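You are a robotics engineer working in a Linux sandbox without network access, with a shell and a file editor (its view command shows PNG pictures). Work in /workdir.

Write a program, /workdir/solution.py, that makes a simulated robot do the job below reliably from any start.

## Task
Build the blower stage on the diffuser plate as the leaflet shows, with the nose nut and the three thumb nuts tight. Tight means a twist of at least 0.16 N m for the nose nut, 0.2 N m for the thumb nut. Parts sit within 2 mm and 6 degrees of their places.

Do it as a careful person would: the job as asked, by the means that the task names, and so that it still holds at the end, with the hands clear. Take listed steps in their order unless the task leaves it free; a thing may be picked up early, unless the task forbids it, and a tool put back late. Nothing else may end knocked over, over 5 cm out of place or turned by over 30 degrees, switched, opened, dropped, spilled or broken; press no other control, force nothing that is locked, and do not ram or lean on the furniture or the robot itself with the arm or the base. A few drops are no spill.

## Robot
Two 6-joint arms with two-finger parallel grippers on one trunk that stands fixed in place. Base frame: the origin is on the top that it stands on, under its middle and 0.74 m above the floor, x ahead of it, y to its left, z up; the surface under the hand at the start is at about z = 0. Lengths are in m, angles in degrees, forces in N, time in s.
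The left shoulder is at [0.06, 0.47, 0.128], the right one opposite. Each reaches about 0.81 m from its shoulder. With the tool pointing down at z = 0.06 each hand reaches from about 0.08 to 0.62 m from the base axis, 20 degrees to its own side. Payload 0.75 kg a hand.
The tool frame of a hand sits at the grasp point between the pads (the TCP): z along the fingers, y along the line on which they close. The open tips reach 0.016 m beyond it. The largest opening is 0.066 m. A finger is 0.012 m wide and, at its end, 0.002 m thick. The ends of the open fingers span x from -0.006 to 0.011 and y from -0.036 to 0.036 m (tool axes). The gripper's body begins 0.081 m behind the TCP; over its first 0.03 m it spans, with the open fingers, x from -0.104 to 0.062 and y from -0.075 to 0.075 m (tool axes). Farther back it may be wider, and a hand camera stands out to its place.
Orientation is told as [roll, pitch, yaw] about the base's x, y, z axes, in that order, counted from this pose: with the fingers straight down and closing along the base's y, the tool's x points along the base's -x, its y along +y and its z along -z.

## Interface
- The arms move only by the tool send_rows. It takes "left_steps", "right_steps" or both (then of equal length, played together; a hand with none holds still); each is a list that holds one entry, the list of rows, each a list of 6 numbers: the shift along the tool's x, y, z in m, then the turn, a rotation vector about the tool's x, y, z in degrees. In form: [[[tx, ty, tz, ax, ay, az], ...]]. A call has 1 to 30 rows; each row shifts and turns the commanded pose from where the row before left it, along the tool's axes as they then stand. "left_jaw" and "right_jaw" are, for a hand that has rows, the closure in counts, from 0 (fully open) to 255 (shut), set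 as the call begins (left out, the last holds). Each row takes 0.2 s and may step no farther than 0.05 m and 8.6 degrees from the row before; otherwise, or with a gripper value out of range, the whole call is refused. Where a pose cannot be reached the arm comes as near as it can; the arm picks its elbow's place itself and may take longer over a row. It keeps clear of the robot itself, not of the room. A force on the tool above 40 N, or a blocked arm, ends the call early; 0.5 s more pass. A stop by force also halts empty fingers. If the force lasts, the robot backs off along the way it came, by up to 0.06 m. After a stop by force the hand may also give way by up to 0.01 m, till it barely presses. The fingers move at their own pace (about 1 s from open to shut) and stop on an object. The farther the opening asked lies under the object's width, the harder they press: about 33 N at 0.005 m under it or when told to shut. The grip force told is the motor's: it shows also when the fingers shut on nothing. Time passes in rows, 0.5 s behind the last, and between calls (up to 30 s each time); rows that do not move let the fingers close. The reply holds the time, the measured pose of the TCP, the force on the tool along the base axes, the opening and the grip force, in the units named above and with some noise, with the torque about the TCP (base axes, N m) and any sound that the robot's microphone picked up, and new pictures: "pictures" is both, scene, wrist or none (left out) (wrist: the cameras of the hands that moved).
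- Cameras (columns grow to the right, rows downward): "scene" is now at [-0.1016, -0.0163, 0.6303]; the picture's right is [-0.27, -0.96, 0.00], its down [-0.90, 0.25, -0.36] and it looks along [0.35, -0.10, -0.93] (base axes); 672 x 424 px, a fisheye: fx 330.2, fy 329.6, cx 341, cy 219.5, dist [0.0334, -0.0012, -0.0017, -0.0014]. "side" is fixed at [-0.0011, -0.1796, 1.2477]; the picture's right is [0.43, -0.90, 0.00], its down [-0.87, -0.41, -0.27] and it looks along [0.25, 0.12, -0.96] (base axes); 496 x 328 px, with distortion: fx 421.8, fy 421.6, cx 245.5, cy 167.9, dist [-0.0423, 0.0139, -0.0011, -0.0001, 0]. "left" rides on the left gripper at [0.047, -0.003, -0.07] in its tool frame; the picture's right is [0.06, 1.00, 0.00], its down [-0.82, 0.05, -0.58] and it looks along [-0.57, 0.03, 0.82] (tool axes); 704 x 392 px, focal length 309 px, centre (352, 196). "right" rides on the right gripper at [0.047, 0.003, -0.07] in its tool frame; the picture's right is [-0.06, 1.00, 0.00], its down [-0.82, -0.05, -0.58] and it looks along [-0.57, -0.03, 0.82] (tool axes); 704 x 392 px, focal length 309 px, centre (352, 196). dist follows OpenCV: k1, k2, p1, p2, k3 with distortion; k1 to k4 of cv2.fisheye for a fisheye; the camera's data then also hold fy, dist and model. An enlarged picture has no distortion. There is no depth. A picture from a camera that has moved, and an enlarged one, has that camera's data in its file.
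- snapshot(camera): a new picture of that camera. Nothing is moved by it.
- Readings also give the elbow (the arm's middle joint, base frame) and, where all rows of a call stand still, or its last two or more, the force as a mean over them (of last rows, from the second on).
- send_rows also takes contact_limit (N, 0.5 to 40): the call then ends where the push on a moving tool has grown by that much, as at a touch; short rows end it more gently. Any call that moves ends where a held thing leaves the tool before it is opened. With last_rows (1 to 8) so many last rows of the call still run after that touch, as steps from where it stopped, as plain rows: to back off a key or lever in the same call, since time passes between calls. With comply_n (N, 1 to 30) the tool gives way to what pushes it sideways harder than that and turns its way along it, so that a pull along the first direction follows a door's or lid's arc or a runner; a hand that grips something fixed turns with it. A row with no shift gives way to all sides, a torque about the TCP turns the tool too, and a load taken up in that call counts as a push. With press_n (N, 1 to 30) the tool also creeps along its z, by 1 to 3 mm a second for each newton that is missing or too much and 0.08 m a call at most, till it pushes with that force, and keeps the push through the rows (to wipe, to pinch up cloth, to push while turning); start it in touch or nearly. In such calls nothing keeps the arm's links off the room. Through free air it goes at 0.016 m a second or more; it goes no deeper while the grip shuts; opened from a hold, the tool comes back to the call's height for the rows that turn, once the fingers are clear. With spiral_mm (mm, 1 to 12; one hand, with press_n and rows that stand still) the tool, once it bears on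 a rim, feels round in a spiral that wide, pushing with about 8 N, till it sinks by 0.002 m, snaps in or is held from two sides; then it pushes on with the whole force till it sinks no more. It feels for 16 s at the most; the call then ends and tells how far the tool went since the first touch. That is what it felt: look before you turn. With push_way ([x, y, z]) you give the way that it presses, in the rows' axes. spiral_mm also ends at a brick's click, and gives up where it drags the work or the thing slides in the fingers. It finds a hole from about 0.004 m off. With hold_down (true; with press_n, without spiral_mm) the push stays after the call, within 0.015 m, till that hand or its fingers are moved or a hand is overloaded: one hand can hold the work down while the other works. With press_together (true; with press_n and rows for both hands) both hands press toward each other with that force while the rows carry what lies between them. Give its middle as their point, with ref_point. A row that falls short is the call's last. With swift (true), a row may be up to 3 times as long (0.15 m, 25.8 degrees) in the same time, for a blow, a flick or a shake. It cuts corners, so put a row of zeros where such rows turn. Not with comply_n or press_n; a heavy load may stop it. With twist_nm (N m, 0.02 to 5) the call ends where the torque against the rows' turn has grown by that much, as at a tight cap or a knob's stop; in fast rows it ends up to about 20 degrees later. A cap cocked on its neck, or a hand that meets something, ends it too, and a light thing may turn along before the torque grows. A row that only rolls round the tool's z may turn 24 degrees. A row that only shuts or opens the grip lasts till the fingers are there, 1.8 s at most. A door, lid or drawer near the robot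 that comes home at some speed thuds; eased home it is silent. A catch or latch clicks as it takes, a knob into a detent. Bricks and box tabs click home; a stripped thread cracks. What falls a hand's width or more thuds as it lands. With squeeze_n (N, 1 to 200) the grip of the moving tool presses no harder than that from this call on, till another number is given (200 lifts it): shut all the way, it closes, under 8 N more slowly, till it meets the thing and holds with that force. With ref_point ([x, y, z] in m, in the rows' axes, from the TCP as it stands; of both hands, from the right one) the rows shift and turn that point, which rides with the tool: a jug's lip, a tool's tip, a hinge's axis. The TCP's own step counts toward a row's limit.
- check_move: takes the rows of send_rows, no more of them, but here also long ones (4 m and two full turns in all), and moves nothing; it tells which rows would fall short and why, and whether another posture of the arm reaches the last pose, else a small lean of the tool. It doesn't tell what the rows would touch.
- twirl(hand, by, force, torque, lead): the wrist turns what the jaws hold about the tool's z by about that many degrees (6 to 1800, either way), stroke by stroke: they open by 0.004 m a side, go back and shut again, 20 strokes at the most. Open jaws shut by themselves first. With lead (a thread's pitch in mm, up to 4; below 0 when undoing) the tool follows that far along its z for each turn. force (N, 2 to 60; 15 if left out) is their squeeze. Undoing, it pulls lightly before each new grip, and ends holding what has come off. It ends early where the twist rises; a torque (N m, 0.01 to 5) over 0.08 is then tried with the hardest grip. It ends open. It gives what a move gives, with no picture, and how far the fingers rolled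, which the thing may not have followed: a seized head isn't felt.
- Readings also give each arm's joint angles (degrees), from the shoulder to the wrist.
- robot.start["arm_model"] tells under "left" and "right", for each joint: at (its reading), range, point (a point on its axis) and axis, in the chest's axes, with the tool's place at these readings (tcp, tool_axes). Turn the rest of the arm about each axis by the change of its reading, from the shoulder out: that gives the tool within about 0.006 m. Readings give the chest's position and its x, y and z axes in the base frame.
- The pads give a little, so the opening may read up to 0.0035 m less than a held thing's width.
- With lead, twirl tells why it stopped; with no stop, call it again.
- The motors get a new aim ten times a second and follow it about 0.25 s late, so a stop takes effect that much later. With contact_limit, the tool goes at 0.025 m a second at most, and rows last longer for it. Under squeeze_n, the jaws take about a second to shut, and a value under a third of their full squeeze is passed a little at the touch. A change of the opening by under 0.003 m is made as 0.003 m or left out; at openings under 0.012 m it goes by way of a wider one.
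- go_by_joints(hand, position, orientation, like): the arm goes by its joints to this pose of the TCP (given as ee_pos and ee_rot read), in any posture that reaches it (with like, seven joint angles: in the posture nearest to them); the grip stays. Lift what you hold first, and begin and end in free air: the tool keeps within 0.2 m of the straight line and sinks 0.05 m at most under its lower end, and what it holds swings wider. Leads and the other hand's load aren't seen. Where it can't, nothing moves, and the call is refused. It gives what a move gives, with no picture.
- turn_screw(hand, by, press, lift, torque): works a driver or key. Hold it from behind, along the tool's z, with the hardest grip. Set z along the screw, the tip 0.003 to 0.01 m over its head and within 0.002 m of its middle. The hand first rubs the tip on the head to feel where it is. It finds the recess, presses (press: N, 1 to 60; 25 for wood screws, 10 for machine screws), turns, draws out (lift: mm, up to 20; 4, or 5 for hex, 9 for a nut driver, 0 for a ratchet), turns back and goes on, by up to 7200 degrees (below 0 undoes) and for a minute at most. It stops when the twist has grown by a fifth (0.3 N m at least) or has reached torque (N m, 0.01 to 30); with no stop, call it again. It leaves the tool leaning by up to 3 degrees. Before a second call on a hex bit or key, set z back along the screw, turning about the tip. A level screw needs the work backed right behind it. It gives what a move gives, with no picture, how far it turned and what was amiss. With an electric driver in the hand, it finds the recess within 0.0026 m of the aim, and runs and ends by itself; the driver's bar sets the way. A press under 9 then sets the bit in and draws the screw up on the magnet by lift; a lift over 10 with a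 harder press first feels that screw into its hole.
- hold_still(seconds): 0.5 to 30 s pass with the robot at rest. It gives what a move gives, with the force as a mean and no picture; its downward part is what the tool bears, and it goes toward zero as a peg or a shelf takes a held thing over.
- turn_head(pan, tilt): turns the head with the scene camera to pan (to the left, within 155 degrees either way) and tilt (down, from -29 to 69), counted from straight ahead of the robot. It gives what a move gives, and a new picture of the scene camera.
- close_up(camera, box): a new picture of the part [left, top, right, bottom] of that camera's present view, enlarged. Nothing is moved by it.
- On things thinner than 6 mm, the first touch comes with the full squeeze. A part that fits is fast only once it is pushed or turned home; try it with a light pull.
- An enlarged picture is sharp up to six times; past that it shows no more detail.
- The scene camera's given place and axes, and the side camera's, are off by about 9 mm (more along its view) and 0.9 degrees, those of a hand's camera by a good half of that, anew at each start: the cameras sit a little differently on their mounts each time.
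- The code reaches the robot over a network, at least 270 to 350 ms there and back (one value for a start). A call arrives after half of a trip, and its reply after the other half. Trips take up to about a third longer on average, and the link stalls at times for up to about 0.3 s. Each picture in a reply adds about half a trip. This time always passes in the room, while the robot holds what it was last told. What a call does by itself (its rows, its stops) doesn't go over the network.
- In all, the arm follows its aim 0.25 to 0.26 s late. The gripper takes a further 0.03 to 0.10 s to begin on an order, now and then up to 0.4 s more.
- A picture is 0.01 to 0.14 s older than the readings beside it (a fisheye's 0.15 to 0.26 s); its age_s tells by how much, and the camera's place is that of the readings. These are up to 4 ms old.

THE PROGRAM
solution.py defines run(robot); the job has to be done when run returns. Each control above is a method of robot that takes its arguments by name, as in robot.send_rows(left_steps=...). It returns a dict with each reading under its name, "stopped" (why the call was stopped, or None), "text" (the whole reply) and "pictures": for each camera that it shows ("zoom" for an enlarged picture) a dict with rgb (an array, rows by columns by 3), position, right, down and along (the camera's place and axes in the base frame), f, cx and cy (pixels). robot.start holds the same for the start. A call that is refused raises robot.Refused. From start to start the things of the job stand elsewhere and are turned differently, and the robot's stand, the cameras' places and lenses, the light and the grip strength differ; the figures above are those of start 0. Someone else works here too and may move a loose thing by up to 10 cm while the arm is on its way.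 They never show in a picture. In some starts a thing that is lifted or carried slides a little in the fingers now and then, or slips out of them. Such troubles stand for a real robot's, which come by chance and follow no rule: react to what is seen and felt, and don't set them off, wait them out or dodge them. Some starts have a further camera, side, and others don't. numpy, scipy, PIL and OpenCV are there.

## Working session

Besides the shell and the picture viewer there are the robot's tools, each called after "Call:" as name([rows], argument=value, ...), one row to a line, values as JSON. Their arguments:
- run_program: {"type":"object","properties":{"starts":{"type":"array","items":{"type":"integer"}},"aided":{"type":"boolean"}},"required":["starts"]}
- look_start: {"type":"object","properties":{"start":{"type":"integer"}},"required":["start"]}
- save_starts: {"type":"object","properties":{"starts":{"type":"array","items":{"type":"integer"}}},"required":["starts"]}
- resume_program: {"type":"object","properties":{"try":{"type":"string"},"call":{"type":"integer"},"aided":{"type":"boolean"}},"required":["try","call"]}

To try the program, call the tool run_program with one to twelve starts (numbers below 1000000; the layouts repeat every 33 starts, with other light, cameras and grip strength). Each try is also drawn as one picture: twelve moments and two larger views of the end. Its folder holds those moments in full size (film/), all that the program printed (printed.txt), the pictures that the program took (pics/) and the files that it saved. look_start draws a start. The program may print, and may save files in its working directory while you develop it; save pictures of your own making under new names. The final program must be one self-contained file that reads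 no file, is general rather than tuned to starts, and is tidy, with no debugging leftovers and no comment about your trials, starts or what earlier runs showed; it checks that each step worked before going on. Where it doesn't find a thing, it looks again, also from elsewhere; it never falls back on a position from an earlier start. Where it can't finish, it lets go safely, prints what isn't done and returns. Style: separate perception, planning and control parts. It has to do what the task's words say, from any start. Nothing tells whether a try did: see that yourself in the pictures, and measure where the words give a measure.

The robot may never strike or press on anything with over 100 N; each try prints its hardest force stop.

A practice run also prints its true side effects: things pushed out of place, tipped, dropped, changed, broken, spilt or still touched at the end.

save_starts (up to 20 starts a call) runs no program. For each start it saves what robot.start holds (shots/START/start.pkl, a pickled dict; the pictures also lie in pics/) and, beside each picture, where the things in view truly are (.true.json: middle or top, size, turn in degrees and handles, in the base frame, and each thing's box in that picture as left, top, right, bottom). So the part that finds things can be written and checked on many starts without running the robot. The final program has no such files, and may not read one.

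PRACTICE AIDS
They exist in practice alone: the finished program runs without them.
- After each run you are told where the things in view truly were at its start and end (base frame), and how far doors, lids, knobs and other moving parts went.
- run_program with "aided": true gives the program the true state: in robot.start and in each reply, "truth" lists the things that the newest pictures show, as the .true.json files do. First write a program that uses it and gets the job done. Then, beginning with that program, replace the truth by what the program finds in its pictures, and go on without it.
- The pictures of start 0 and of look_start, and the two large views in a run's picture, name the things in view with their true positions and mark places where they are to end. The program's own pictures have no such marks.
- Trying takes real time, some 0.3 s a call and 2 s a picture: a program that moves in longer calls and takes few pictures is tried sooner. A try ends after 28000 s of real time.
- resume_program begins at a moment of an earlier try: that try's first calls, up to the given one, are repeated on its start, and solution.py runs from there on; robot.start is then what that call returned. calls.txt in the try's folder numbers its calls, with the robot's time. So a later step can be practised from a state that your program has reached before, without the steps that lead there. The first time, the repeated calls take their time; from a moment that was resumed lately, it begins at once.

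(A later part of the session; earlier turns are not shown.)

View /workdir/v/a.png

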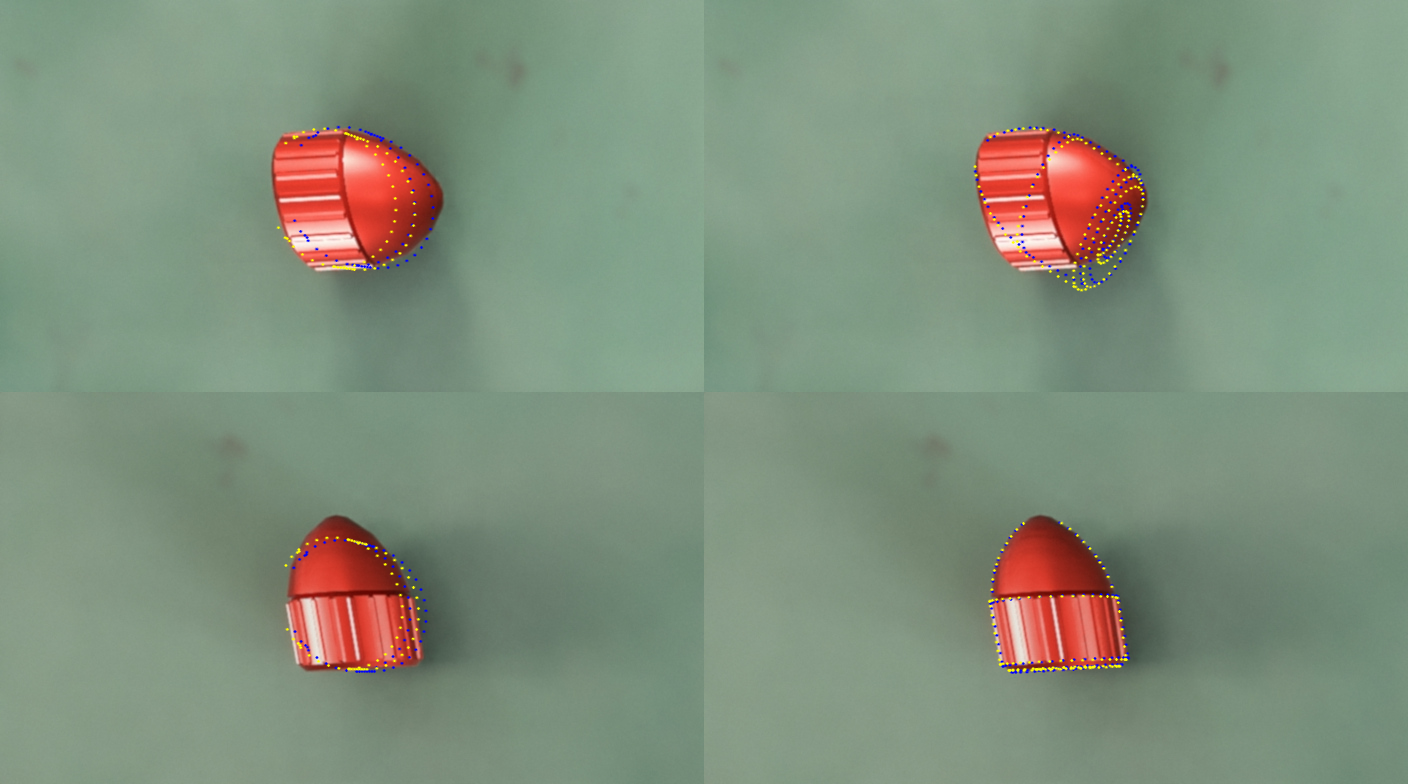

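```bash
cd /workdir && wc -l src/*.py dev/*.py && cat src/a_base.py src/b_parts.py
```

```text
   132 src/a_base.py
   231 src/b_parts.py
   131 src/c_kin.py
   287 src/d_see.py
   258 src/e_map.py
   362 src/g_plan.py
   210 src/h_ctrl.py
   334 src/j_job.py
    11 dev/an2.py
    48 dev/an3.py
    26 dev/an4.py
     9 dev/cal0.py
    21 dev/devlib.py
    22 dev/e1.py
    10 dev/e10.py
    30 dev/e11.py
    44 dev/e12.py
    59 dev/e13.py
    29 dev/e2.py
    11 dev/e3.py
    17 dev/e4.py
    60 dev/e5.py
    18 dev/e6.py
    24 dev/e7.py
    27 dev/e8.py
    24 dev/e9.py
    23 dev/ideval.py
    60 dev/kept.py
    14 dev/m1.py
    32 dev/m2.py
    35 dev/m3.py
    18 dev/m4.py
    32 dev/m5.py
    25 dev/m6.py
     4 dev/m_a.py
    33 dev/plancheck.py
    87 dev/platefit0.py
     4 dev/res13.py
    35 dev/s1.py
    83 dev/shapes0.py
    26 dev/vis.py
    78 dev/wrap.py
    54 dev/xhelp.py
    35 dev/xins.py
    80 dev/xlib.py
  3193 total
"""Builds the blower stage on the diffuser plate."""
import functools
import math

import cv2
import numpy as np
from scipy.ndimage import gaussian_filter1d
from scipy.optimize import least_squares
from scipy.spatial import ConvexHull
from scipy.spatial.transform import Rotation

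MM = 1e-3
DEG = math.pi / 180
UP = np.array([0.0, 0.0, 1.0])


class Trouble(Exception):
    """A step did not work. The place, if there is one, is where a part was lost sight of."""

    def __init__(self, message, place=None):
        super().__init__(message)
        self.place = place


# ======================================================================================
# Geometry. Poses are 4 x 4 matrices; lengths are in m and angles in radians.
# ======================================================================================

def rot(vector):
    return cv2.Rodrigues(np.asarray(vector, float))[0]


def rotvec(matrix):
    return Rotation.from_matrix(matrix).as_rotvec()


def rot_x(angle):
    c, s = math.cos(angle), math.sin(angle)
    return np.array([[1, 0, 0], [0, c, -s], [0, s, c]])


def rot_y(angle):
    c, s = math.cos(angle), math.sin(angle)
    return np.array([[c, 0, s], [0, 1, 0], [-s, 0, c]])


def rot_z(angle):
    c, s = math.cos(angle), math.sin(angle)
    return np.array([[c, -s, 0], [s, c, 0], [0, 0, 1]])


def pose(rotation=None, position=(0, 0, 0)):
    matrix = np.eye(4)
    if rotation is not None:
        matrix[:3, :3] = rotation
    matrix[:3, 3] = position
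    return matrix


def inverse(frame):
    return pose(frame[:3, :3].T, -frame[:3, :3].T @ frame[:3, 3])


def transform(frame, points):
    return np.asarray(points, float) @ frame[:3, :3].T + frame[:3, 3]


def nudged(frame, step):
    """The frame after a shift step[:3] and a turn step[3:], both in its own axes."""
    return frame @ pose(rot(step[3:]), step[:3])


def step_between(first, second):
    """The step that nudges the first frame into the second."""
    change = inverse(first) @ second
    return np.r_[change[:3, 3], rotvec(change[:3, :3])]


def shifted(frame, shift):
    return pose(frame[:3, :3], frame[:3, 3] + shift)


def raised(frame, height):
    return shifted(frame, UP * height)


def heading(angle):
    return np.array([math.cos(angle), math.sin(angle), 0.0])


def yaw_of(frame):
    return math.atan2(frame[1, 0], frame[0, 0])


def tilt_of(frame):
    return math.acos(np.clip(frame[2, 2], -1, 1))


def is_upright(frame):
    return tilt_of(frame) < 20 * DEG


def wrap(angle, period=2 * math.pi):
    return (angle + period / 2) % period - period / 2


def unit(vectors):
    return vectors / np.maximum(np.linalg.norm(vectors, axis=-1, keepdims=True), 1e-12)


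def circle(radius, height, count):
    angles = np.arange(count) * 2 * math.pi / count
    return np.c_[radius * np.cos(angles), radius * np.sin(angles), np.full(count, height)]


def drum(radius, height):
    """The corners of an upright cylinder."""
    return np.vstack([circle(radius, 0, 24), circle(radius, height, 24)])


def box(xs, ys, zs):
    """The corners of a box, which is given in mm."""
    return np.array([[x, y, z] for x in xs for y in ys for z in zs]) * MM


FINGERS_DOWN = np.diag([-1.0, 1.0, -1.0])


def tool_down(position, yaw, lean=0.0):
    """A tool pose with the fingers down, leant about their closing line."""
    return pose(rot_z(yaw) @ FINGERS_DOWN @ rot_y(lean), position)


def border(corners, spacing, margin=1.2 * MM):
    """Points along a closed polygon, and the way that it runs at each."""
    return joined([line(a, b, spacing, margin) for a, b in zip(corners, np.roll(corners, -1, 0))])


def line(first, second, spacing, margin):
    length = np.linalg.norm(second - first)
    margin = min(margin, length / 3)
    steps = np.linspace(margin, length - margin, max(2, round(length / spacing)))
    return first + unit(second - first) * steps[:, None], np.tile(unit(second - first), (len(steps), 1))


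def ring(radius, height, count):
    """Points along a level circle, anticlockwise, and the way that it runs at each."""
    points = circle(radius, height, count)
    return points, unit(np.cross(UP, points))


def joined(lines):
    return tuple(np.vstack(column) for column in zip(*lines))


def wedge(length, thin, thick, height=0.0):
    """The corners of a wedge, anticlockwise; its thick end points along x."""
    return np.array([[length / 2, -thick / 2, height], [length / 2, thick / 2, height],
                     [-length / 2, thin / 2, height], [-length / 2, -thin / 2, height]])


# ======================================================================================
# The things. The plate's frame is the world: its origin is on the bench under the shaft,
# and its x points to a stud. A part's origin is the middle of its underside.
# ======================================================================================

class Turned:
    """A part that is round about its z. Its profile is given as (radius, height) in mm."""

    CELL = 0.1 * MM

    def __init__(self, profile, rims, tiers=()):
        self.profile = np.array(profile, float) * MM
        self.radius, self.height = self.profile.max(0)
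        self.lines = [ring(r, z, int(np.clip(r / (0.3 * MM), 24, 96))) for r, z in self.profile[list(rims)]]
        self.hull = np.vstack([circle(r, z, 20) for r, z in self.profile])
        self.hull = self.hull[ConvexHull(self.hull).vertices]
        self.tiers = [drum(r * MM, z * MM) for r, z in tiers] or [self.hull]
        self.pieces = [self.hull]
        section = np.zeros((round(self.height / self.CELL) + 5, round(self.radius / self.CELL) + 3), np.uint8)
        cv2.fillPoly(section, [np.round((self.profile / self.CELL + [0, 2]) * 16).astype(np.int32)], 1, shift=4)
        self.section = cv2.erode(section, np.ones((3, 3), np.uint8))

    def edges(self, eye):
        """The rims and the outline that are seen from a point: their points and their ways."""
        lines = list(self.lines)
        distance, bearing = math.hypot(eye[0], eye[1]), math.atan2(eye[1], eye[0])
        for (r0, z0), (r1, z1) in zip(self.profile, self.profile[1:]):
            if z1 - z0 > 1.9 * MM:
                cosine = (r0 + (r1 - r0) * (eye[2] - z0) / (z1 - z0)) / max(distance, MM)
                for side in (-1, 1) if abs(cosine) < 1 else ():
                    way = heading(bearing + side * math.acos(cosine))
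                    lines.append(line(way * r0 + UP * z0, way * r1 + UP * z1, 1.5 * MM, 0.8 * MM))
        points, ways = joined(lines)
        rays = points[:, None] + unit(eye - points)[:, None] * np.geomspace(0.4 * MM, 80 * MM, 30)[:, None]
        rows = np.clip(rays[..., 2] / self.CELL + 2.5, 0, self.section.shape[0] - 1).astype(int)
        columns = np.clip(np.hypot(rays[..., 0], rays[..., 1]) / self.CELL + 0.5,
                          0, self.section.shape[1] - 1).astype(int)
        seen = ~self.section[rows, columns].any(1)
        return points[seen], ways[seen]


def sleeve(bore, radius, height):
    return Turned([(bore, 1), (bore + 1, 0), (radius - 1, 0), (radius, 1), (radius, height - 1),
                   (radius - 1, height), (bore + 1, height), (bore, height - 1)], [0, 2, 3, 4, 5, 6, 7])


class Impeller(Turned):
    """A disc with a hub. Its blades count toward its outline only."""

    def __init__(self):
        super().__init__([(4.3, 0), (40, 0), (40, 4), (20, 8), (10, 22), (9, 32), (9, 45), (8, 46), (4.3, 46)],
                         [2, 6, 7, 8], [(41, 32), (9, 46)])
        self.pieces = [np.vstack([self.hull, circle(39 * MM, 14 * MM, 20), circle(22 * MM, 32 * MM, 20)])]


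class Shroud(Turned):
    """A disc with a neck, and three lugs for the studs."""

    def __init__(self):
        super().__init__([(40, 0), (80, 0), (80, 5.9), (38, 5.9), (27, 18), (27, 45), (26, 46), (24.2, 46),
                          (24, 18)], [2, 5, 7], [(80, 6), (38, 18), (27, 46)])
        top = 5.9 * MM
        points, ways = self.lines[0]
        between = abs(wrap(np.arctan2(points[:, 1], points[:, 0]), 120 * DEG)) > 13 * DEG
        self.lines[0] = points[between], ways[between]
        points, ways = ring(12.1 * MM, top, 24)
        outer = points[:, 0] > 4 * MM
        lug = joined([ring(3.2 * MM, top, 12), (points[outer], ways[outer])]
                     + [line(np.array([3.8, 11.5 * side, 5.9]) * MM, np.array([-14, 15.5 * side, 5.9]) * MM,
                             2.5 * MM, 2 * MM) for side in (-1, 1)])
        for stud in STUDS:
            seat = pose(rot_z(math.atan2(stud[1], stud[0])), stud)
            self.lines.append((transform(seat, lug[0]), lug[1] @ seat[:3, :3].T))
            self.tiers.append(transform(seat, np.vstack([drum(12.1 * MM, top), drum(15.5 * MM, top) - [16 * MM, 0, 0]])))
        self.pieces = self.tiers[:1] + self.tiers[2:]
        self.hull = np.vstack(self.tiers[3:] + [self.hull])
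        self.hull = self.hull[ConvexHull(self.hull).vertices]
        self.radius = STUD_CIRCLE + 12.1 * MM


class Vane:
    """A wedge with chamfered top and bottom edges."""

    def __init__(self):
        self.radius, self.height = 20 * MM, 21 * MM
        inner, outer = np.array([36.3, 2.35, 10]) * MM, np.array([38, 4, 12]) * MM
        rings = [wedge(*inner), wedge(*outer, 1.25 * MM), wedge(*outer, 19.75 * MM), wedge(*inner, 21 * MM)]
        self.lines = joined([border(corners, 1.8 * MM) for corners in rings]
                            + [line(a, b, 1.8 * MM, 1.2 * MM) for a, b in zip(rings[1], rings[2])])
        self.hull = np.vstack(rings)
        self.tiers = self.pieces = [self.hull]
        self.faces = ConvexHull(self.hull).equations

    def edges(self, eye):
        points, ways = self.lines
        ahead = points + unit(eye - points) * 0.5 * MM
        seen = (ahead @ self.faces[:, :3].T + self.faces[:, 3]).max(1) > 0
        return points[seen], ways[seen]


class Kind:
    """A kind of part.

    Its width and the fingertips' height (in mm) tell where it is held. Its seats are where it belongs, its
    entries the heights at which it has to be in line on the way down, its attitudes the ways that it can rest.
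    A nut's thread is its pitch and the twist at which it is tight.
    """

    def __init__(self, name, shape, colour, width, tips, seats, entries, lying=None, thread=None):
        self.name, self.shape, self.colour, self.thread = name, shape, colour, thread
        self.width, self.tips = width * MM, tips * MM
        self.seats, self.entries = seats, entries
        self.attitudes = [np.eye(4)]
        if lying is not None:
            self.attitudes.append(pose(lying, -UP * (shape.hull @ lying[2]).min()))


PLATE_TOP = 50 * MM
PLATE_RADIUS = 106 * MM
BORE_RADIUS, BORE_FLOOR = 42.85 * MM, 32 * MM
FLANGE_TOP, SHAFT_TOP, STUD_TOP = 35.5 * MM, 102.4 * MM, 89.5 * MM
POCKET_CORNERS = wedge(38.8 * MM, 4.72 * MM, 12.89 * MM)
POCKET_DEPTH = 6 * MM
POCKETS = [pose(rot_z((55.05 + 40 * k) * DEG), 60.4 * MM * heading((40 * k - 2.3) * DEG) + UP * PLATE_TOP)
           for k in range(9)]
STUD_CIRCLE = 94.05 * MM
STUDS = [STUD_CIRCLE * heading(120 * DEG * k) for k in range(3)]

COLLAR_TOP, HUB_TOP, SPACER_TOP, LUG_TOP = 45.7 * MM, 91.8 * MM, 66 * MM, 72 * MM
ON_ITS_SIDE = rot_y(90 * DEG)


def on_shaft(height):
    return [pose(None, UP * height)]


def on_studs(height):
    return [pose(None, stud + UP * height) for stud in STUDS]


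VANE = Kind("diffuser vane", Vane(), "brass", 38, 10, [raised(pocket, -POCKET_DEPTH) for pocket in POCKETS],
            [PLATE_TOP], rot_x(90 * DEG) @ rot_z(6 * DEG))
COLLAR = Kind("shaft collar", sleeve(4.33, 11, 10), "grey", 22, 3, on_shaft(FLANGE_TOP), [SHAFT_TOP])
SEAL = Kind("labyrinth seal", sleeve(12.33, 20.5, 12), "orange", 41, 4, on_shaft(BORE_FLOOR),
            [COLLAR_TOP, FLANGE_TOP])
IMPELLER = Kind("impeller", Impeller(), "grey", 18, 36, on_shaft(COLLAR_TOP), [SHAFT_TOP])
NOSE_NUT = Kind("nose nut", Turned([(4.2, 1), (5.2, 0), (10, 0), (11.35, 1.1), (11.35, 12), (10.8, 13.2), (10, 16.5),
                                    (8.2, 20), (5.3, 23.5), (2.7, 25.5), (0, 26.3), (0, 13), (4.2, 13)], range(5)),
                "red", 22, 3, on_shaft(HUB_TOP), [SHAFT_TOP], ON_ITS_SIDE, (1.25 * MM, 0.16))
SPACER = Kind("spacer sleeve", sleeve(3.35, 8, 16), "grey", 16, 5, on_studs(PLATE_TOP), [STUD_TOP], ON_ITS_SIDE)
SHROUD = Kind("inlet shroud", Shroud(), "blue", 54, 28, on_shaft(SPACER_TOP), [STUD_TOP])
THUMB_NUT = Kind("thumb nut", Turned([(3.3, 0), (8, 0), (8, 4), (13, 4), (13, 13), (12, 14), (4.35, 14), (3.3, 13)],
                                     [1, 3, 4, 5, 6, 7]), "grey", 26, 4.5, on_studs(LUG_TOP), [STUD_TOP],
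                 thread=(1.0 * MM, 0.2))
KINDS = [VANE, COLLAR, SEAL, IMPELLER, NOSE_NUT, SPACER, SHROUD, THUMB_NUT]

PLATE_BODIES = ([box((-105, 105), (-105, 105), (0, 18)), drum(BORE_RADIUS, BORE_FLOOR), drum(4 * MM, SHAFT_TOP)]
                + [drum(3 * MM, STUD_TOP) + stud for stud in STUDS]
                + [np.array([radius * heading(angle + side * 7.5 * DEG) + UP * height for side in (-1, 0, 1)
                             for radius in (BORE_RADIUS, PLATE_RADIUS) for height in (0, PLATE_TOP)])
                   for angle in np.arange(0, 360, 15) * DEG])
LEAFLET_WIDTH = 430 * MM
LEAFLET_SLABS = [box((0.575 * z - 3, 310 - 0.575 * z), (-222, 222), (z, z + 10)) for z in range(0, 270, 10)]

# The robot's feet and its mast, as upright cylinders in its base frame: x, y, radius and height.
ROBOT_POSTS = np.array([(0.06, side, *size) for side in (-0.47, 0.47) for size in ((0.104, 0.01), (0.066, 0.15))]
                       + [(0.007, 0, 0.05, 0.01), (0.007, 0, 0.03, 0.06)]
                       + [(0.007 - 0.17 * z, 0, 0.022, z + 0.05) for z in np.arange(0.05, 0.6, 0.05)])

# The gripper, in the tool frame. A finger's y counts outward from its tip's inner face.
FULL_OPENING = 66 * MM
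TIPS = np.array([3.8, 0, 15.5]) * MM
FINGER_BLADE = np.array([[x, y, z] for z, xs, ys in ((16, (-1.5, 9.8), (0, 2.2)), (-42, (-18, 21), (3.5, 22)))
                         for x in xs for y in ys]) * MM
FINGER_ROOT = np.array([[x, y, z] for x in (-20, 22) for y in (4, 58) for z in (-39, -60)]) * MM


def fingers(tool, opening):
    """The convex pieces of the two fingers."""
    return [transform(tool, (piece + [0, opening / 2, 0]) * [1, side, 1])
            for piece in (FINGER_BLADE, FINGER_ROOT) for side in (-1, 1)]


def block(xs, ys, zs, spacing=18):
    """Points on the faces of a box, which is given in mm."""
    axes = [np.linspace(*span, 2 + int((span[1] - span[0]) / spacing)) for span in (xs, ys, zs)]
    grid = np.stack(np.meshgrid(*axes), -1).reshape(-1, 3)
    return grid[((grid == grid.min(0)) | (grid == grid.max(0))).any(1)] * MM


@functools.lru_cache(None)
def finger_cloud(opening):
    """Points on the fingers, close enough together that no stud passes between them."""
    tip, knee = FINGER_BLADE[:4], FINGER_BLADE[4:]
    finger = np.vstack([border((tip + (knee - tip) * share)[[0, 1, 3, 2]], 5 * MM, 0)[0]
                        for share in np.linspace(0, 1, 9) ** 1.5] + [block((-20, 22), (4, 46), (-50, -42), 9)])
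    return np.vstack([(finger + [0, opening / 2, 0]) * [1, side, 1] for side in (-1, 1)])


HAND_CLOUD = np.vstack([block((-104, 62), (-75, 75), (-111, -81)), block((30, 70), (-24, 24), (-100, -62)),
                        block((-45, 45), (-45, 45), (-230, -125))])
HAND_CAMERA = {"rgb": np.zeros((392, 704, 3), np.float32), "f": 309, "cx": 352, "cy": 196}
```

```bash
cd /workdir && cat src/h_ctrl.py src/j_job.py
```

```text
# ======================================================================================
# Control: one arm, moved by its joints and corrected by its readings.
# ======================================================================================

ROW_SHIFT, ROW_TURN = 0.045, 8.0 * DEG
SHOULDER, WRIST = [1], [3, 4, 5]
SHOULDER_STIFFNESS = 300.0


def trail(joints, ways):
    """How far the soft joints stand from their command after moving these ways (-1, 0 or 1)."""
    wrist = arm_frames(joints)[1]
    reach, forearm = math.hypot(wrist[0], wrist[1]), math.sin(joints[1] + joints[2])
    sag = np.array([0, 2.7 * reach, 0.48 * forearm, 0, 0, 0])
    friction = np.array([0.15, 0.15 + 2.0 * reach, 0.7, 0.22, 0.22, 0.22])
    return np.radians(sag - ways * friction)


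class Arm:
    """Moves one arm. Poses that go in and out are true poses in the plate's frame."""

    def __init__(self, robot, side):
        self.robot, self.side = robot, side
        start = robot.start
        self.signs = np.array([-1, 1, 1, -1, 1, -1]) if side == "left" else np.ones(6)
        self.shoulder = pose(None, np.add(start["chest position"], start["arm_model"][side]["point"][1]))
        self.model = ArmModel(side, self.shoulder)
        self.parking = backward(tool_down([0.19, 0.03 if side == "left" else -0.03, 0.12], 0))
        self.mounts = []
        self._note(start)
        self.aim = forward(self.joints)

    def _note(self, reply):
        angles = Rotation.from_euler("xyz", reply[self.side + "_ee_rot"], degrees=True)
        told = pose(angles.as_matrix() @ FINGERS_DOWN, reply[self.side + "_ee_pos"])
        joints = backward(inverse(self.shoulder) @ told)
        if joints is None:
            joints = np.radians(np.delete(reply[self.side + "_joint angles"], 2)) * self.signs
        self.joints, self.opening, self.reply = joints, reply[self.side + "_opening"], reply
        if self.side in reply.get("pictures", {}):
            seat = inverse(told) @ told_camera(reply["pictures"][self.side])
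            self.mounts.append(step_between(self.model.rough_mount, seat))

    @property
    def tool(self):
        return self.model.tool(self.joints)

    def anchor(self, joints):
        """Sets the command to a known posture. Tells whether the robot took it."""
        told = self.shoulder @ forward(joints)
        angles = Rotation.from_matrix(told[:3, :3] @ FINGERS_DOWN).as_euler("xyz", degrees=True)
        try:
            self._note(self.robot.go_by_joints(hand=self.side, position=told[:3, 3].tolist(),
                                               orientation=angles.tolist(),
                                               like=np.insert(np.degrees(joints * self.signs), 2, 0).tolist()))
        except self.robot.Refused:
            return False
        self.aim = forward(self.joints if self.reply["stopped"] else joints)
        return not self.reply["stopped"]

    def _send(self, rows, **options):
        """Sends rows. A call that ends early leaves the command unknown, so it is then set anew."""
        self._note(self.robot.send_rows(**{self.side + "_steps": [rows]}, **options))
        reason = self.reply["stopped"] or ("it fell short" if "out of reach" in self.reply["text"] else None)
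        if reason:
            self._note(self.robot.hold_still(seconds=0.5))
            self.aim = forward(self.joints)
            any(self.anchor(backed(self.model, self.resting(), rise)) for rise in (0, 0.004, 0.015))
            raise Trouble(f"the {self.side} arm was stopped: {reason}")

    def command(self, commands, rest=2, pictures=None, **options):
        """Sends joint commands, one a row, and rows that stand still after them."""
        rows = []
        for joints in commands:
            goal = forward(joints)
            while True:
                step = step_between(self.aim, goal)
                pieces = math.ceil(max(np.linalg.norm(step[:3]) / ROW_SHIFT,
                                       np.linalg.norm(step[3:]) / ROW_TURN, 1))
                row = np.r_[(step[:3] / pieces).round(4), (step[3:] / pieces / DEG).round(2)]
                self.aim = nudged(self.aim, np.r_[row[:3], row[3:] * DEG])
                rows.append(row.tolist())
                if pieces == 1:
                    break
        rows += [[0.0] * 6] * rest
        while rows:
            chunk, rows = rows[:30], rows[30:]
            self._send(chunk, **options, **({"pictures": pictures} if pictures and not rows else {}))

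    def follow(self, waypoints, pace=0.04, pause=True, **options):
        """Goes through joint waypoints, at so many metres a row, leading the joints by their trail."""
        commands, here = [], self.joints
        lead = here - backward(self.aim)
        for there in waypoints:
            commands += commands[-1:] if pause else []
            step = step_between(forward(here), forward(there))
            count = math.ceil(max(np.linalg.norm(step[:3]) / pace, abs(there - here).max() / (7 * DEG), 1))
            before = here
            for row in range(1, count + 1):
                joints = blend(here, there, row / count)
                moving = abs(joints - before) > 0.03 * DEG / count
                lead = np.where(moving, trail(joints, np.sign(joints - before)), lead)
                commands.append(joints - lead)
                before = joints
            here = there
        self.command(commands, **options)

    def can_follow(self, waypoints):
        """Whether the robot would let the arm go through these joint waypoints."""
        stops = [self.joints, *waypoints]
        poses = [self.aim] + [forward(blend(a, b, (k + 1) / (28 // len(waypoints))))
                              for a, b in zip(stops, stops[1:]) for k in range(28 // len(waypoints))]
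        rows = [(step_between(a, b) / [1, 1, 1, DEG, DEG, DEG]).tolist() for a, b in zip(poses, poses[1:])]
        return "fall short" not in self.robot.check_move(**{self.side + "_steps": [rows]})["text"]

    def reach(self, tool):
        joints = self.model.joints(tool)
        if joints is None:
            raise Trouble(f"a pose is out of the {self.side} arm's reach")
        return joints

    def lever(self):
        """How far the tool stands out from the shoulder."""
        return np.linalg.norm(forward(self.joints)[:2, 3])

    def resting(self):
        """The command at which no joint is driven against its friction."""
        return self.joints - trail(self.joints, np.zeros(6))

    def relax(self):
        self.command([self.resting()], rest=0)

    def solve(self, held, goal, free):
        """Changes the free joints so as to bring a held frame to the goal's place and heading."""
        def miss(joints):
            frame = self.model.tool(joints) @ held
            turn = rotvec(frame[:3, :3] @ goal[:3, :3].T)[2]
            return np.r_[frame[:3, 3] - goal[:3, 3], turn * 20 * MM][[2] if free == SHOULDER else slice(4)]

        joints = self.joints.copy()
        for _ in range(3):
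            errors = miss(joints)
            slopes = np.stack([(miss(joints + step) - errors) / 1e-5 for step in np.eye(6)[free] * 1e-5], 1)
            joints[free] -= np.linalg.lstsq(slopes, errors, rcond=None)[0]
        return joints

    def line_up(self, held, goal, tolerance):
        """Trims the wrist till the shoulder alone would bring a held frame to the goal."""
        limits = np.array([1, 1, 4]) * tolerance / HAND
        command, lead = self.resting(), np.full(3, 0.12 * DEG)
        for _ in range(12):
            before = self.joints[3:]
            errors = self.solve(held, goal, SHOULDER + WRIST)[3:] - before
            off = abs(errors) > limits
            if not off.any():
                return
            if abs(errors).max() > 8 * DEG:
                raise Trouble(f"the {self.side} arm is not where it was sent")
            command[3:] = before + off * (errors + np.sign(errors) * lead)
            self.command([command], rest=0)
            lead = np.where(off & (abs(self.joints[3:] - before) < 0.1 * DEG), lead + 0.08 * DEG, 0.12 * DEG)

    def sink(self, held, height, slack, force):
        """Lowers a held frame by the shoulder alone, to within some slack of a height or till it bears a force.

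        Gives the height reached.
        """
        command, overdrive = self.resting(), -np.inf
        limit = force * self.lever() / SHOULDER_STIFFNESS
        for attempt in range(12):
            frame = self.tool @ held
            if frame[2, 3] < height + slack or overdrive > limit:
                break
            edge = trail(self.joints, np.ones(6))[1]
            wanted = self.solve(held, raised(frame, height - frame[2, 3]), SHOULDER)[1] - edge
            first = command.copy()
            first[1] = max(command[1], self.joints[1] - edge)
            command[1] = wanted if attempt == 0 else first[1] + np.clip(wanted - first[1], 0.17 * DEG, 0.35 * DEG)
            count = max(1, math.ceil((command[1] - first[1]) / (0.65 * DEG)))
            self.command([first + (command - first) * (row + 1) / count for row in range(count)], rest=0)
            overdrive = command[1] - (self.joints[1] - edge)
        return (self.tool @ held)[2, 3]

    def slide(self, goal, pace=0.015, **options):
        """Moves the tool along a straight line."""
        start = self.tool
        step = step_between(start, goal)
        count = max(1, math.ceil(np.linalg.norm(step[:3]) / 0.03))
        self.follow([self.reach(nudged(start, step * (k + 1) / count)) for k in range(count)], pace, False, **options)

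    def jaws(self, opening, rest=1, **options):
        counts = round(255 * (1 - np.clip(opening / FULL_OPENING, 0, 1)))
        self.command([], rest=rest, **{self.side + "_jaw": counts}, **options)

    def view(self, box):
        """An enlarged picture of a part of the hand camera's view."""
        return self._view(self.robot.close_up(camera=self.side, box=[int(b) for b in box])["pictures"]["zoom"])

    def last_view(self):
        """The picture that came with the last move."""
        return self._view(self.reply["pictures"][self.side])

    def _view(self, picture):
        seat = nudged(self.model.rough_mount, np.mean(self.mounts, 0))
        joints = backward(inverse(self.shoulder) @ told_camera(picture) @ inverse(seat))
        view = View(picture, self.model.camera(self.joints if joints is None else joints))
        view.joints = self.joints if joints is None else joints
        return view



# ======================================================================================
# Control: the job.
# ======================================================================================

class Eyes:
    """Takes the pictures, and keeps the map and the arms' models up to date with them."""

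    def __init__(self, robot, arms):
        self.robot, self.arms, self.bench = robot, arms, None

    def find_bench(self):
        """Finds the plate, the mat and the leaflet with the head's camera."""
        for pan, tilt in ((0, 62), (12, 68), (-12, 55), (0, 48), (25, 60), (-25, 66)):
            picture = self.robot.turn_head(pan=pan, tilt=tilt)["pictures"]["scene"]
            view = View(picture, told_camera(picture))
            plate = search_plate(view, [0.3, 0], 0.25, 18 * DEG)
            middle = np.clip(view.project(raised(plate, PLATE_TOP)[:3, 3]), 80, view.size - 81).astype(int)
            box = np.r_[middle - 80, middle + 80].tolist()
            picture = self.robot.close_up(camera="scene", box=box)["pictures"]["zoom"]
            close = View(picture, inverse(plate) @ told_camera(picture))
            if fit_camera(close, 16) is None:
                continue
            base = close.camera @ inverse(told_camera(picture))
            view.camera = base @ view.camera
            mat, leaflet = find_mat(view), find_leaflet(view)
            if mat is not None and leaflet is not None:
                level = inverse(pose(rot_z(-yaw_of(base)), inverse(base)[:3, 3] * [1, 1, 0]))
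                self.bench = Bench(level, mat, leaflet)
                return self.bench
        raise Trouble("the plate, the mat or the leaflet was not found")

    def hand_in(self, arm, view, load=None):
        """What the hand and its load cover."""
        tool = arm.model.tool(view.joints)
        return fingers(tool, arm.opening) + (Part(load[0], tool @ load[1]).bodies() if load else [])

    def sight_plate(self, arm, view, load=None):
        """Improves the arm's model by a picture that shows the plate. Tells whether it did."""
        known = len(arm.model.sightings)
        blockers = self.hand_in(arm, view, load) + [body for part in self.bench.seated for body in part.bodies()]
        if known < 3:
            view.camera = inverse(search_plate(view, [0, 0], 0.05, 10 * DEG)) @ view.camera
        covariance = fit_camera(view, 16 if known < 4 else 11, blockers)
        if covariance is not None:
            arm.model.learn(view.joints, view.camera, covariance)
        view.camera = arm.model.camera(view.joints)
        return covariance is not None

    def close_up(self, arm, corners, margin):
        """An enlarged picture of the part of the hand camera's view that holds these pixels."""
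        size = np.array(HAND_CAMERA["rgb"].shape[1::-1])
        low, high = corners.min(0) - margin, corners.max(0) + margin
        half = np.clip(((high - low) / size).max(), 0.2, 1) * size / 2
        middle = np.clip((low + high) / 2, half, size - half)
        return arm.view(np.r_[middle - half, middle + half])

    def close_up_of(self, arm, kind, frame):
        view = View(HAND_CAMERA, arm.model.camera(arm.joints))
        return self.close_up(arm, view.project(transform(frame, kind.shape.hull)), 22)

    def scan(self, arm, view):
        """Enters what a picture shows in the map. Gives a mask of the pixels that are accounted for."""
        hand = self.hand_in(arm, view)
        doubts, clear = self.bench.update(view, hand)
        for patch in sorted(doubts, key=lambda patch: -patch.detail)[:10]:
            if not self.bench.explains(view, patch):
                self.bench.update(self.close_up(arm, patch.box.reshape(2, 2), 16), hand)
        return clear | self.bench.mask_of_parts(view)

    def confirm(self, arm, view, part):
        """Checks that a part still lies where the map has it, and sharpens its pose."""
        self.scan(arm, view)
        if part not in self.bench.loose:
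            raise Trouble(f"the {part.kind.name} is no longer where it was", part.middle)
        round_part = holds(part.kind, part.frame)[1] > 3
        fit = refit_resting(view, part.kind, part.frame, view.covered(self.hand_in(arm, view), 3), 6 * MM,
                            0 if round_part else 8 * DEG)
        if fit.share < 0.3:
            self.bench.loose.remove(part)
            raise Trouble(f"the {part.kind.name} was not made out from close by", part.middle)
        part.frame = pose(part.frame[:3, :3], fit.frame[:3, 3]) if round_part else fit.frame

    def measure_held(self, arm, kind, held):
        """Where the part sits in the hand."""
        view = self.close_up_of(arm, kind, arm.tool @ held)
        tool = arm.model.tool(view.joints)
        fit = fit_held(view, kind, tool, arm.opening, tool @ held)
        if fit.share < 0.25:
            raise Trouble(f"the {kind.name} was not made out in the fingers")
        return inverse(tool) @ fit.frame

    def is_seated(self, arm, view, kind, seat):
        fit = refit_resting(view, kind, seat, view.covered(self.hand_in(arm, view), 3), 2 * MM)
        return fit.share > 0.25 and np.linalg.norm(fit.frame[:3, 3] - seat[:3, 3]) < 2.5 * MM


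class Job:
    """Builds the stage, one move after another."""

    OFFSETS = np.array([(0, 0, 0), (1, 0, 0), (-1, 0, 0), (0, 1, 0), (0, -1, 0), (0, 0, 0), (1.3, 1.3, 0),
                        (-1.3, -1.3, 0), (1.3, -1.3, 0), (-1.3, 1.3, 0)]) * MM

    def __init__(self, robot):
        self.arms = {side: Arm(robot, side) for side in ("left", "right")}
        self.eyes = Eyes(robot, self.arms)
        self.bench = self.busy = self.load = self.hint = None
        self.shunned = []

    @property
    def models(self):
        return {side: arm.model for side, arm in self.arms.items()}

    def path(self, arm, goal):
        cloud = self.load and transform(self.load[1], self.load[0].shape.hull)
        path = find_path(Relief(self.bench), arm.model, arm.joints, goal, round(arm.opening, 3), cloud)
        if path is None:
            raise Trouble(f"no free way was found for the {arm.side} arm")
        return path

    def travel(self, arm, goal, **options):
        arm.follow(self.path(arm, goal), **options)

    def look_from(self, arm, goal):
        self.travel(arm, goal, pictures="wrist")
        return arm.last_view()

    def call(self, side):
        """Parks the arm that is out, unless it is the one that is called for."""
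        if self.busy not in (None, side):
            self.travel(self.arms[self.busy], self.arms[self.busy].parking, rest=0)
        self.busy = side
        return self.arms.get(side)

    # ---- Finding out where things are

    def get_bearings(self):
        for arm in self.arms.values():
            if not any(arm.anchor(arm.parking) for _ in range(3)):
                raise Trouble(f"the {arm.side} arm could not be drawn back")
        self.bench = self.eyes.find_bench()
        for side, arm in self.arms.items():
            arm.model = ArmModel(side, self.bench.base @ arm.shoulder)
            postures = plate_postures(Relief(self.bench), self.call(side).model, 12)
            for joints in sorted(postures[:7], key=lambda q: (q is not postures[0], q[5])) + postures[7:]:
                if len(arm.model.sightings) < 7:
                    self.eyes.sight_plate(arm, self.look_from(arm, joints))
            if len(arm.model.sightings) < 4:
                raise Trouble(f"the {side} hand's camera did not make out the plate")
        left, right = (model.base[:3, 3] * [1, 1, 0] for model in self.models.values())
        middle = pose(rot_z(math.atan2(right[0] - left[0], left[1] - right[1])), (left + right) / 2)
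        self.bench.base = middle @ pose(None, -self.arms["left"].shoulder[:3, 3] * [1, 0, 0])

    def search(self, kinds, looks):
        """Looks over the mat till there is a part for each free seat of these kinds."""
        survey = Survey(self.bench, self.models, self.hint)
        self.hint = None
        for _ in range(looks):
            if not any(self.bench.lacks(kind) for kind in kinds):
                return
            side, joints = survey.next_look(self.busy)
            arm = self.call(side)
            if arm.opening < FULL_OPENING - 3 * MM:
                arm.jaws(FULL_OPENING)
            view = self.look_from(arm, joints)
            survey.note(view, arm.tool, self.eyes.scan(arm, view))

    # ---- Moving parts

    def pick(self, arm, move):
        part, kind = move.part, move.part.kind

        def stance():
            fit = fit_hand(Relief(self.bench, part), grasp(kind, part.frame, move.spin, move.lean), move.width,
                           () if move.seats else nudges_for(kind, move.width))
            if fit is None:
                raise Trouble(f"there is no room for the fingers at the {kind.name}")
            return fit[:2]

        planned = grasp(kind, part.frame, move.spin, move.lean)
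        tool, opening = stance()
        depth = max(body[:, 2].max() for body in part.bodies()) - transform(tool, TIPS)[2]
        approach = withdrawn(arm.model, arm.reach(tool), depth + 25 * MM)
        arm.jaws(opening)
        if self.bench.room_from_robot(tool, opening) < 40 * MM:
            if not arm.can_follow(self.path(arm, approach) + [arm.reach(raised(tool, -2 * MM))]):
                self.shunned.append((arm.side, planned, np.inf))
                return
        self.eyes.confirm(arm, self.look_from(arm, approach), part)
        self.shunned.append((arm.side, planned, 3.0))
        tool, narrower = stance()
        if narrower < opening:
            arm.jaws(narrower)
        arm.slide(raised(tool, 4 * MM), rest=0)
        arm.line_up(np.eye(4), tool, 1 * MM)
        if arm.sink(np.eye(4), tool[2, 3], 1.2 * MM, 4) > tool[2, 3] + 3 * MM:
            raise Trouble(f"a finger landed on something at the {kind.name}")
        arm.relax()
        arm.jaws(0)
        if not -5 * MM < arm.opening - move.width < 2.5 * MM:
            raise Trouble(f"the fingers missed the {kind.name}", part.middle)
        held = inverse(arm.tool) @ part.frame
        held[1, 3] -= transform(held, UP * kind.tips)[1] - 0.3 * MM
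        self.bench.loose.remove(part)
        self.load = kind, held
        self.shunned.pop()
        arm.follow([above(arm.model, arm.joints, 25 * MM)], 0.015, rest=0)

    def let_go(self, arm, width, **options):
        """Opens the fingers a little and draws them back."""
        arm.relax()
        self.load = None
        fit = fit_hand(Relief(self.bench), arm.tool, width)
        arm.jaws(fit[1] if fit else width + 8 * MM)
        arm.follow([withdrawn(arm.model, arm.joints, 45 * MM)], 0.015, **options)

    def set_down(self, arm, goal, tool):
        """Sets the part in the hand down on the mat, with the hand in the attitude of a given pose."""
        kind, held = self.load
        middle = UP * kind.shape.height / 2
        tool = shifted(tool, transform(goal, middle) - transform(tool @ held, middle))
        tool = raised(tool, -transform(tool @ held, kind.shape.hull)[:, 2].min())
        self.travel(arm, backed(arm.model, arm.reach(tool), 15 * MM), rest=0)
        arm.sink(np.eye(4), tool[2, 3] - 2 * MM, 1 * MM, 3)
        self.let_go(arm, arm.opening + 2 * MM, rest=0)
        self.bench.enter(Part(kind, goal))

    def enter(self, arm, seat, top):
        """Brings the part in the hand onto whatever it has to slide over or into, which begins at some height."""
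        kind, held = self.load
        depth = min(top - seat[2, 3], 3.5 * MM if kind.thread else 6 * MM)
        for offset in self.OFFSETS:
            arm.sink(held, top + 6 * MM, 1.5 * MM, 3)
            arm.line_up(held, shifted(seat, offset + UP * (top - seat[2, 3] - MM)), 0.45 * MM)
            if arm.sink(held, top - 6.5 * MM, 1.5 * MM, 7) < top - depth / 2:
                return
            arm.follow([backed(arm.model, arm.joints, 13 * MM)], rest=1)
            held = self.eyes.measure_held(arm, kind, held)
            self.load = kind, held
        raise Trouble(f"the {kind.name} did not go in")

    def lower(self, arm, seat):
        """Lowers a part that has entered onto its seat, by short stages. Where it binds, the hand eases off."""
        kind, held = self.load
        for _ in range(14):
            left = (arm.tool @ held)[2, 3] - seat[2, 3]
            if left < 9 * MM:
                break
            goal = raised(seat, max(left - 13 * MM, 4 * MM))
            arm.slide(goal @ inverse(held), 4.5 * MM, rest=0)
            if (arm.tool @ held)[2, 3] > goal[2, 3] + 8 * MM:
                arm.slide(raised(seat, left + 3 * MM) @ inverse(held), 4.5 * MM, rest=0)
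                arm.line_up(held, raised(seat, (arm.tool @ held)[2, 3] - seat[2, 3]), 0.45 * MM)
                arm.sink(held, goal[2, 3], 1.5 * MM, 5)
        if arm.sink(held, seat[2, 3] - 3 * MM, 1 * MM, 4) > seat[2, 3] + 3 * MM:
            raise Trouble(f"the {kind.name} stuck on its way down")

    def insert(self, arm, seat):
        kind = self.load[0]

        def hover():
            entry = raised(seat, kind.entries[0] - seat[2, 3])
            return backed(arm.model, arm.reach(entry @ inverse(self.load[1])), 19 * MM)

        self.eyes.sight_plate(arm, self.look_from(arm, hover()), self.load)
        self.load = kind, self.eyes.measure_held(arm, *self.load)
        if abs(hover() - arm.joints).max() > 2 * DEG:
            arm.follow([hover()], rest=0)
        for top in kind.entries:
            self.enter(arm, seat, top)
        if kind.thread:
            self.screw(arm, seat)
        else:
            self.lower(arm, seat)
        self.let_go(arm, kind.width, pictures="wrist")
        if not self.eyes.is_seated(arm, arm.last_view(), kind, seat):
            print(f"The {kind.name} was not made out in its seat.")
        self.bench.seated.append(Part(kind, seat))

    def screw(self, arm, seat):
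        raise NotImplementedError

    def carry_out(self, move):
        arm = self.call(move.side)
        self.pick(arm, move)
        if self.load is None:
            return
        if move.seats:
            self.shunned.append((arm.side, move.put, 4.0))
            self.insert(arm, move.goal)
            self.shunned.pop()
        else:
            if not move.part.upright:
                self.load = self.load[0], self.eyes.measure_held(arm, *self.load)
            self.set_down(arm, move.goal, move.put)

    def recover(self, trouble):
        """Gets the hand clear after a trouble, with nothing in it."""
        arm = self.arms[self.busy]
        self.hint = trouble.place
        if self.load and arm.opening < 4 * MM:
            self.load, self.hint = None, arm.tool[:3, 3]
        if self.load:
            arm.follow([above(arm.model, arm.joints, 25 * MM)], 0.015, rest=0)
            self.set_down(arm, *Planner(self.bench, self.models, []).unloading(arm.side, *self.load))
        elif Relief(self.bench).gap(transform(arm.tool, finger_cloud(round(arm.opening, 3))), Relief.WIDE) < 20 * MM:
            self.let_go(arm, arm.opening + 2 * MM, rest=0)

    def fit_all(self, kind):
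        troubles = 0
        for _ in range(25 * len(kind.seats)):
            if not self.bench.free_seats(kind):
                return
            try:
                if not self.bench.loose_ones(kind):
                    self.search([kind], 40)
                move = Planner(self.bench, self.models, self.shunned).plan(kind)
                if move is None:
                    raise Trouble(f"no {kind.name} was found that can be taken")
                self.carry_out(move)
            except Trouble as trouble:
                troubles += 1
                if troubles > 6 + len(kind.seats):
                    raise
                self.recover(trouble)
        raise Trouble(f"the {kind.name} could not be brought to its seat")

    def build(self):
        self.get_bearings()
        self.search(KINDS, 40)
        for kind in KINDS:
            self.fit_all(kind)
        self.call(None)
```

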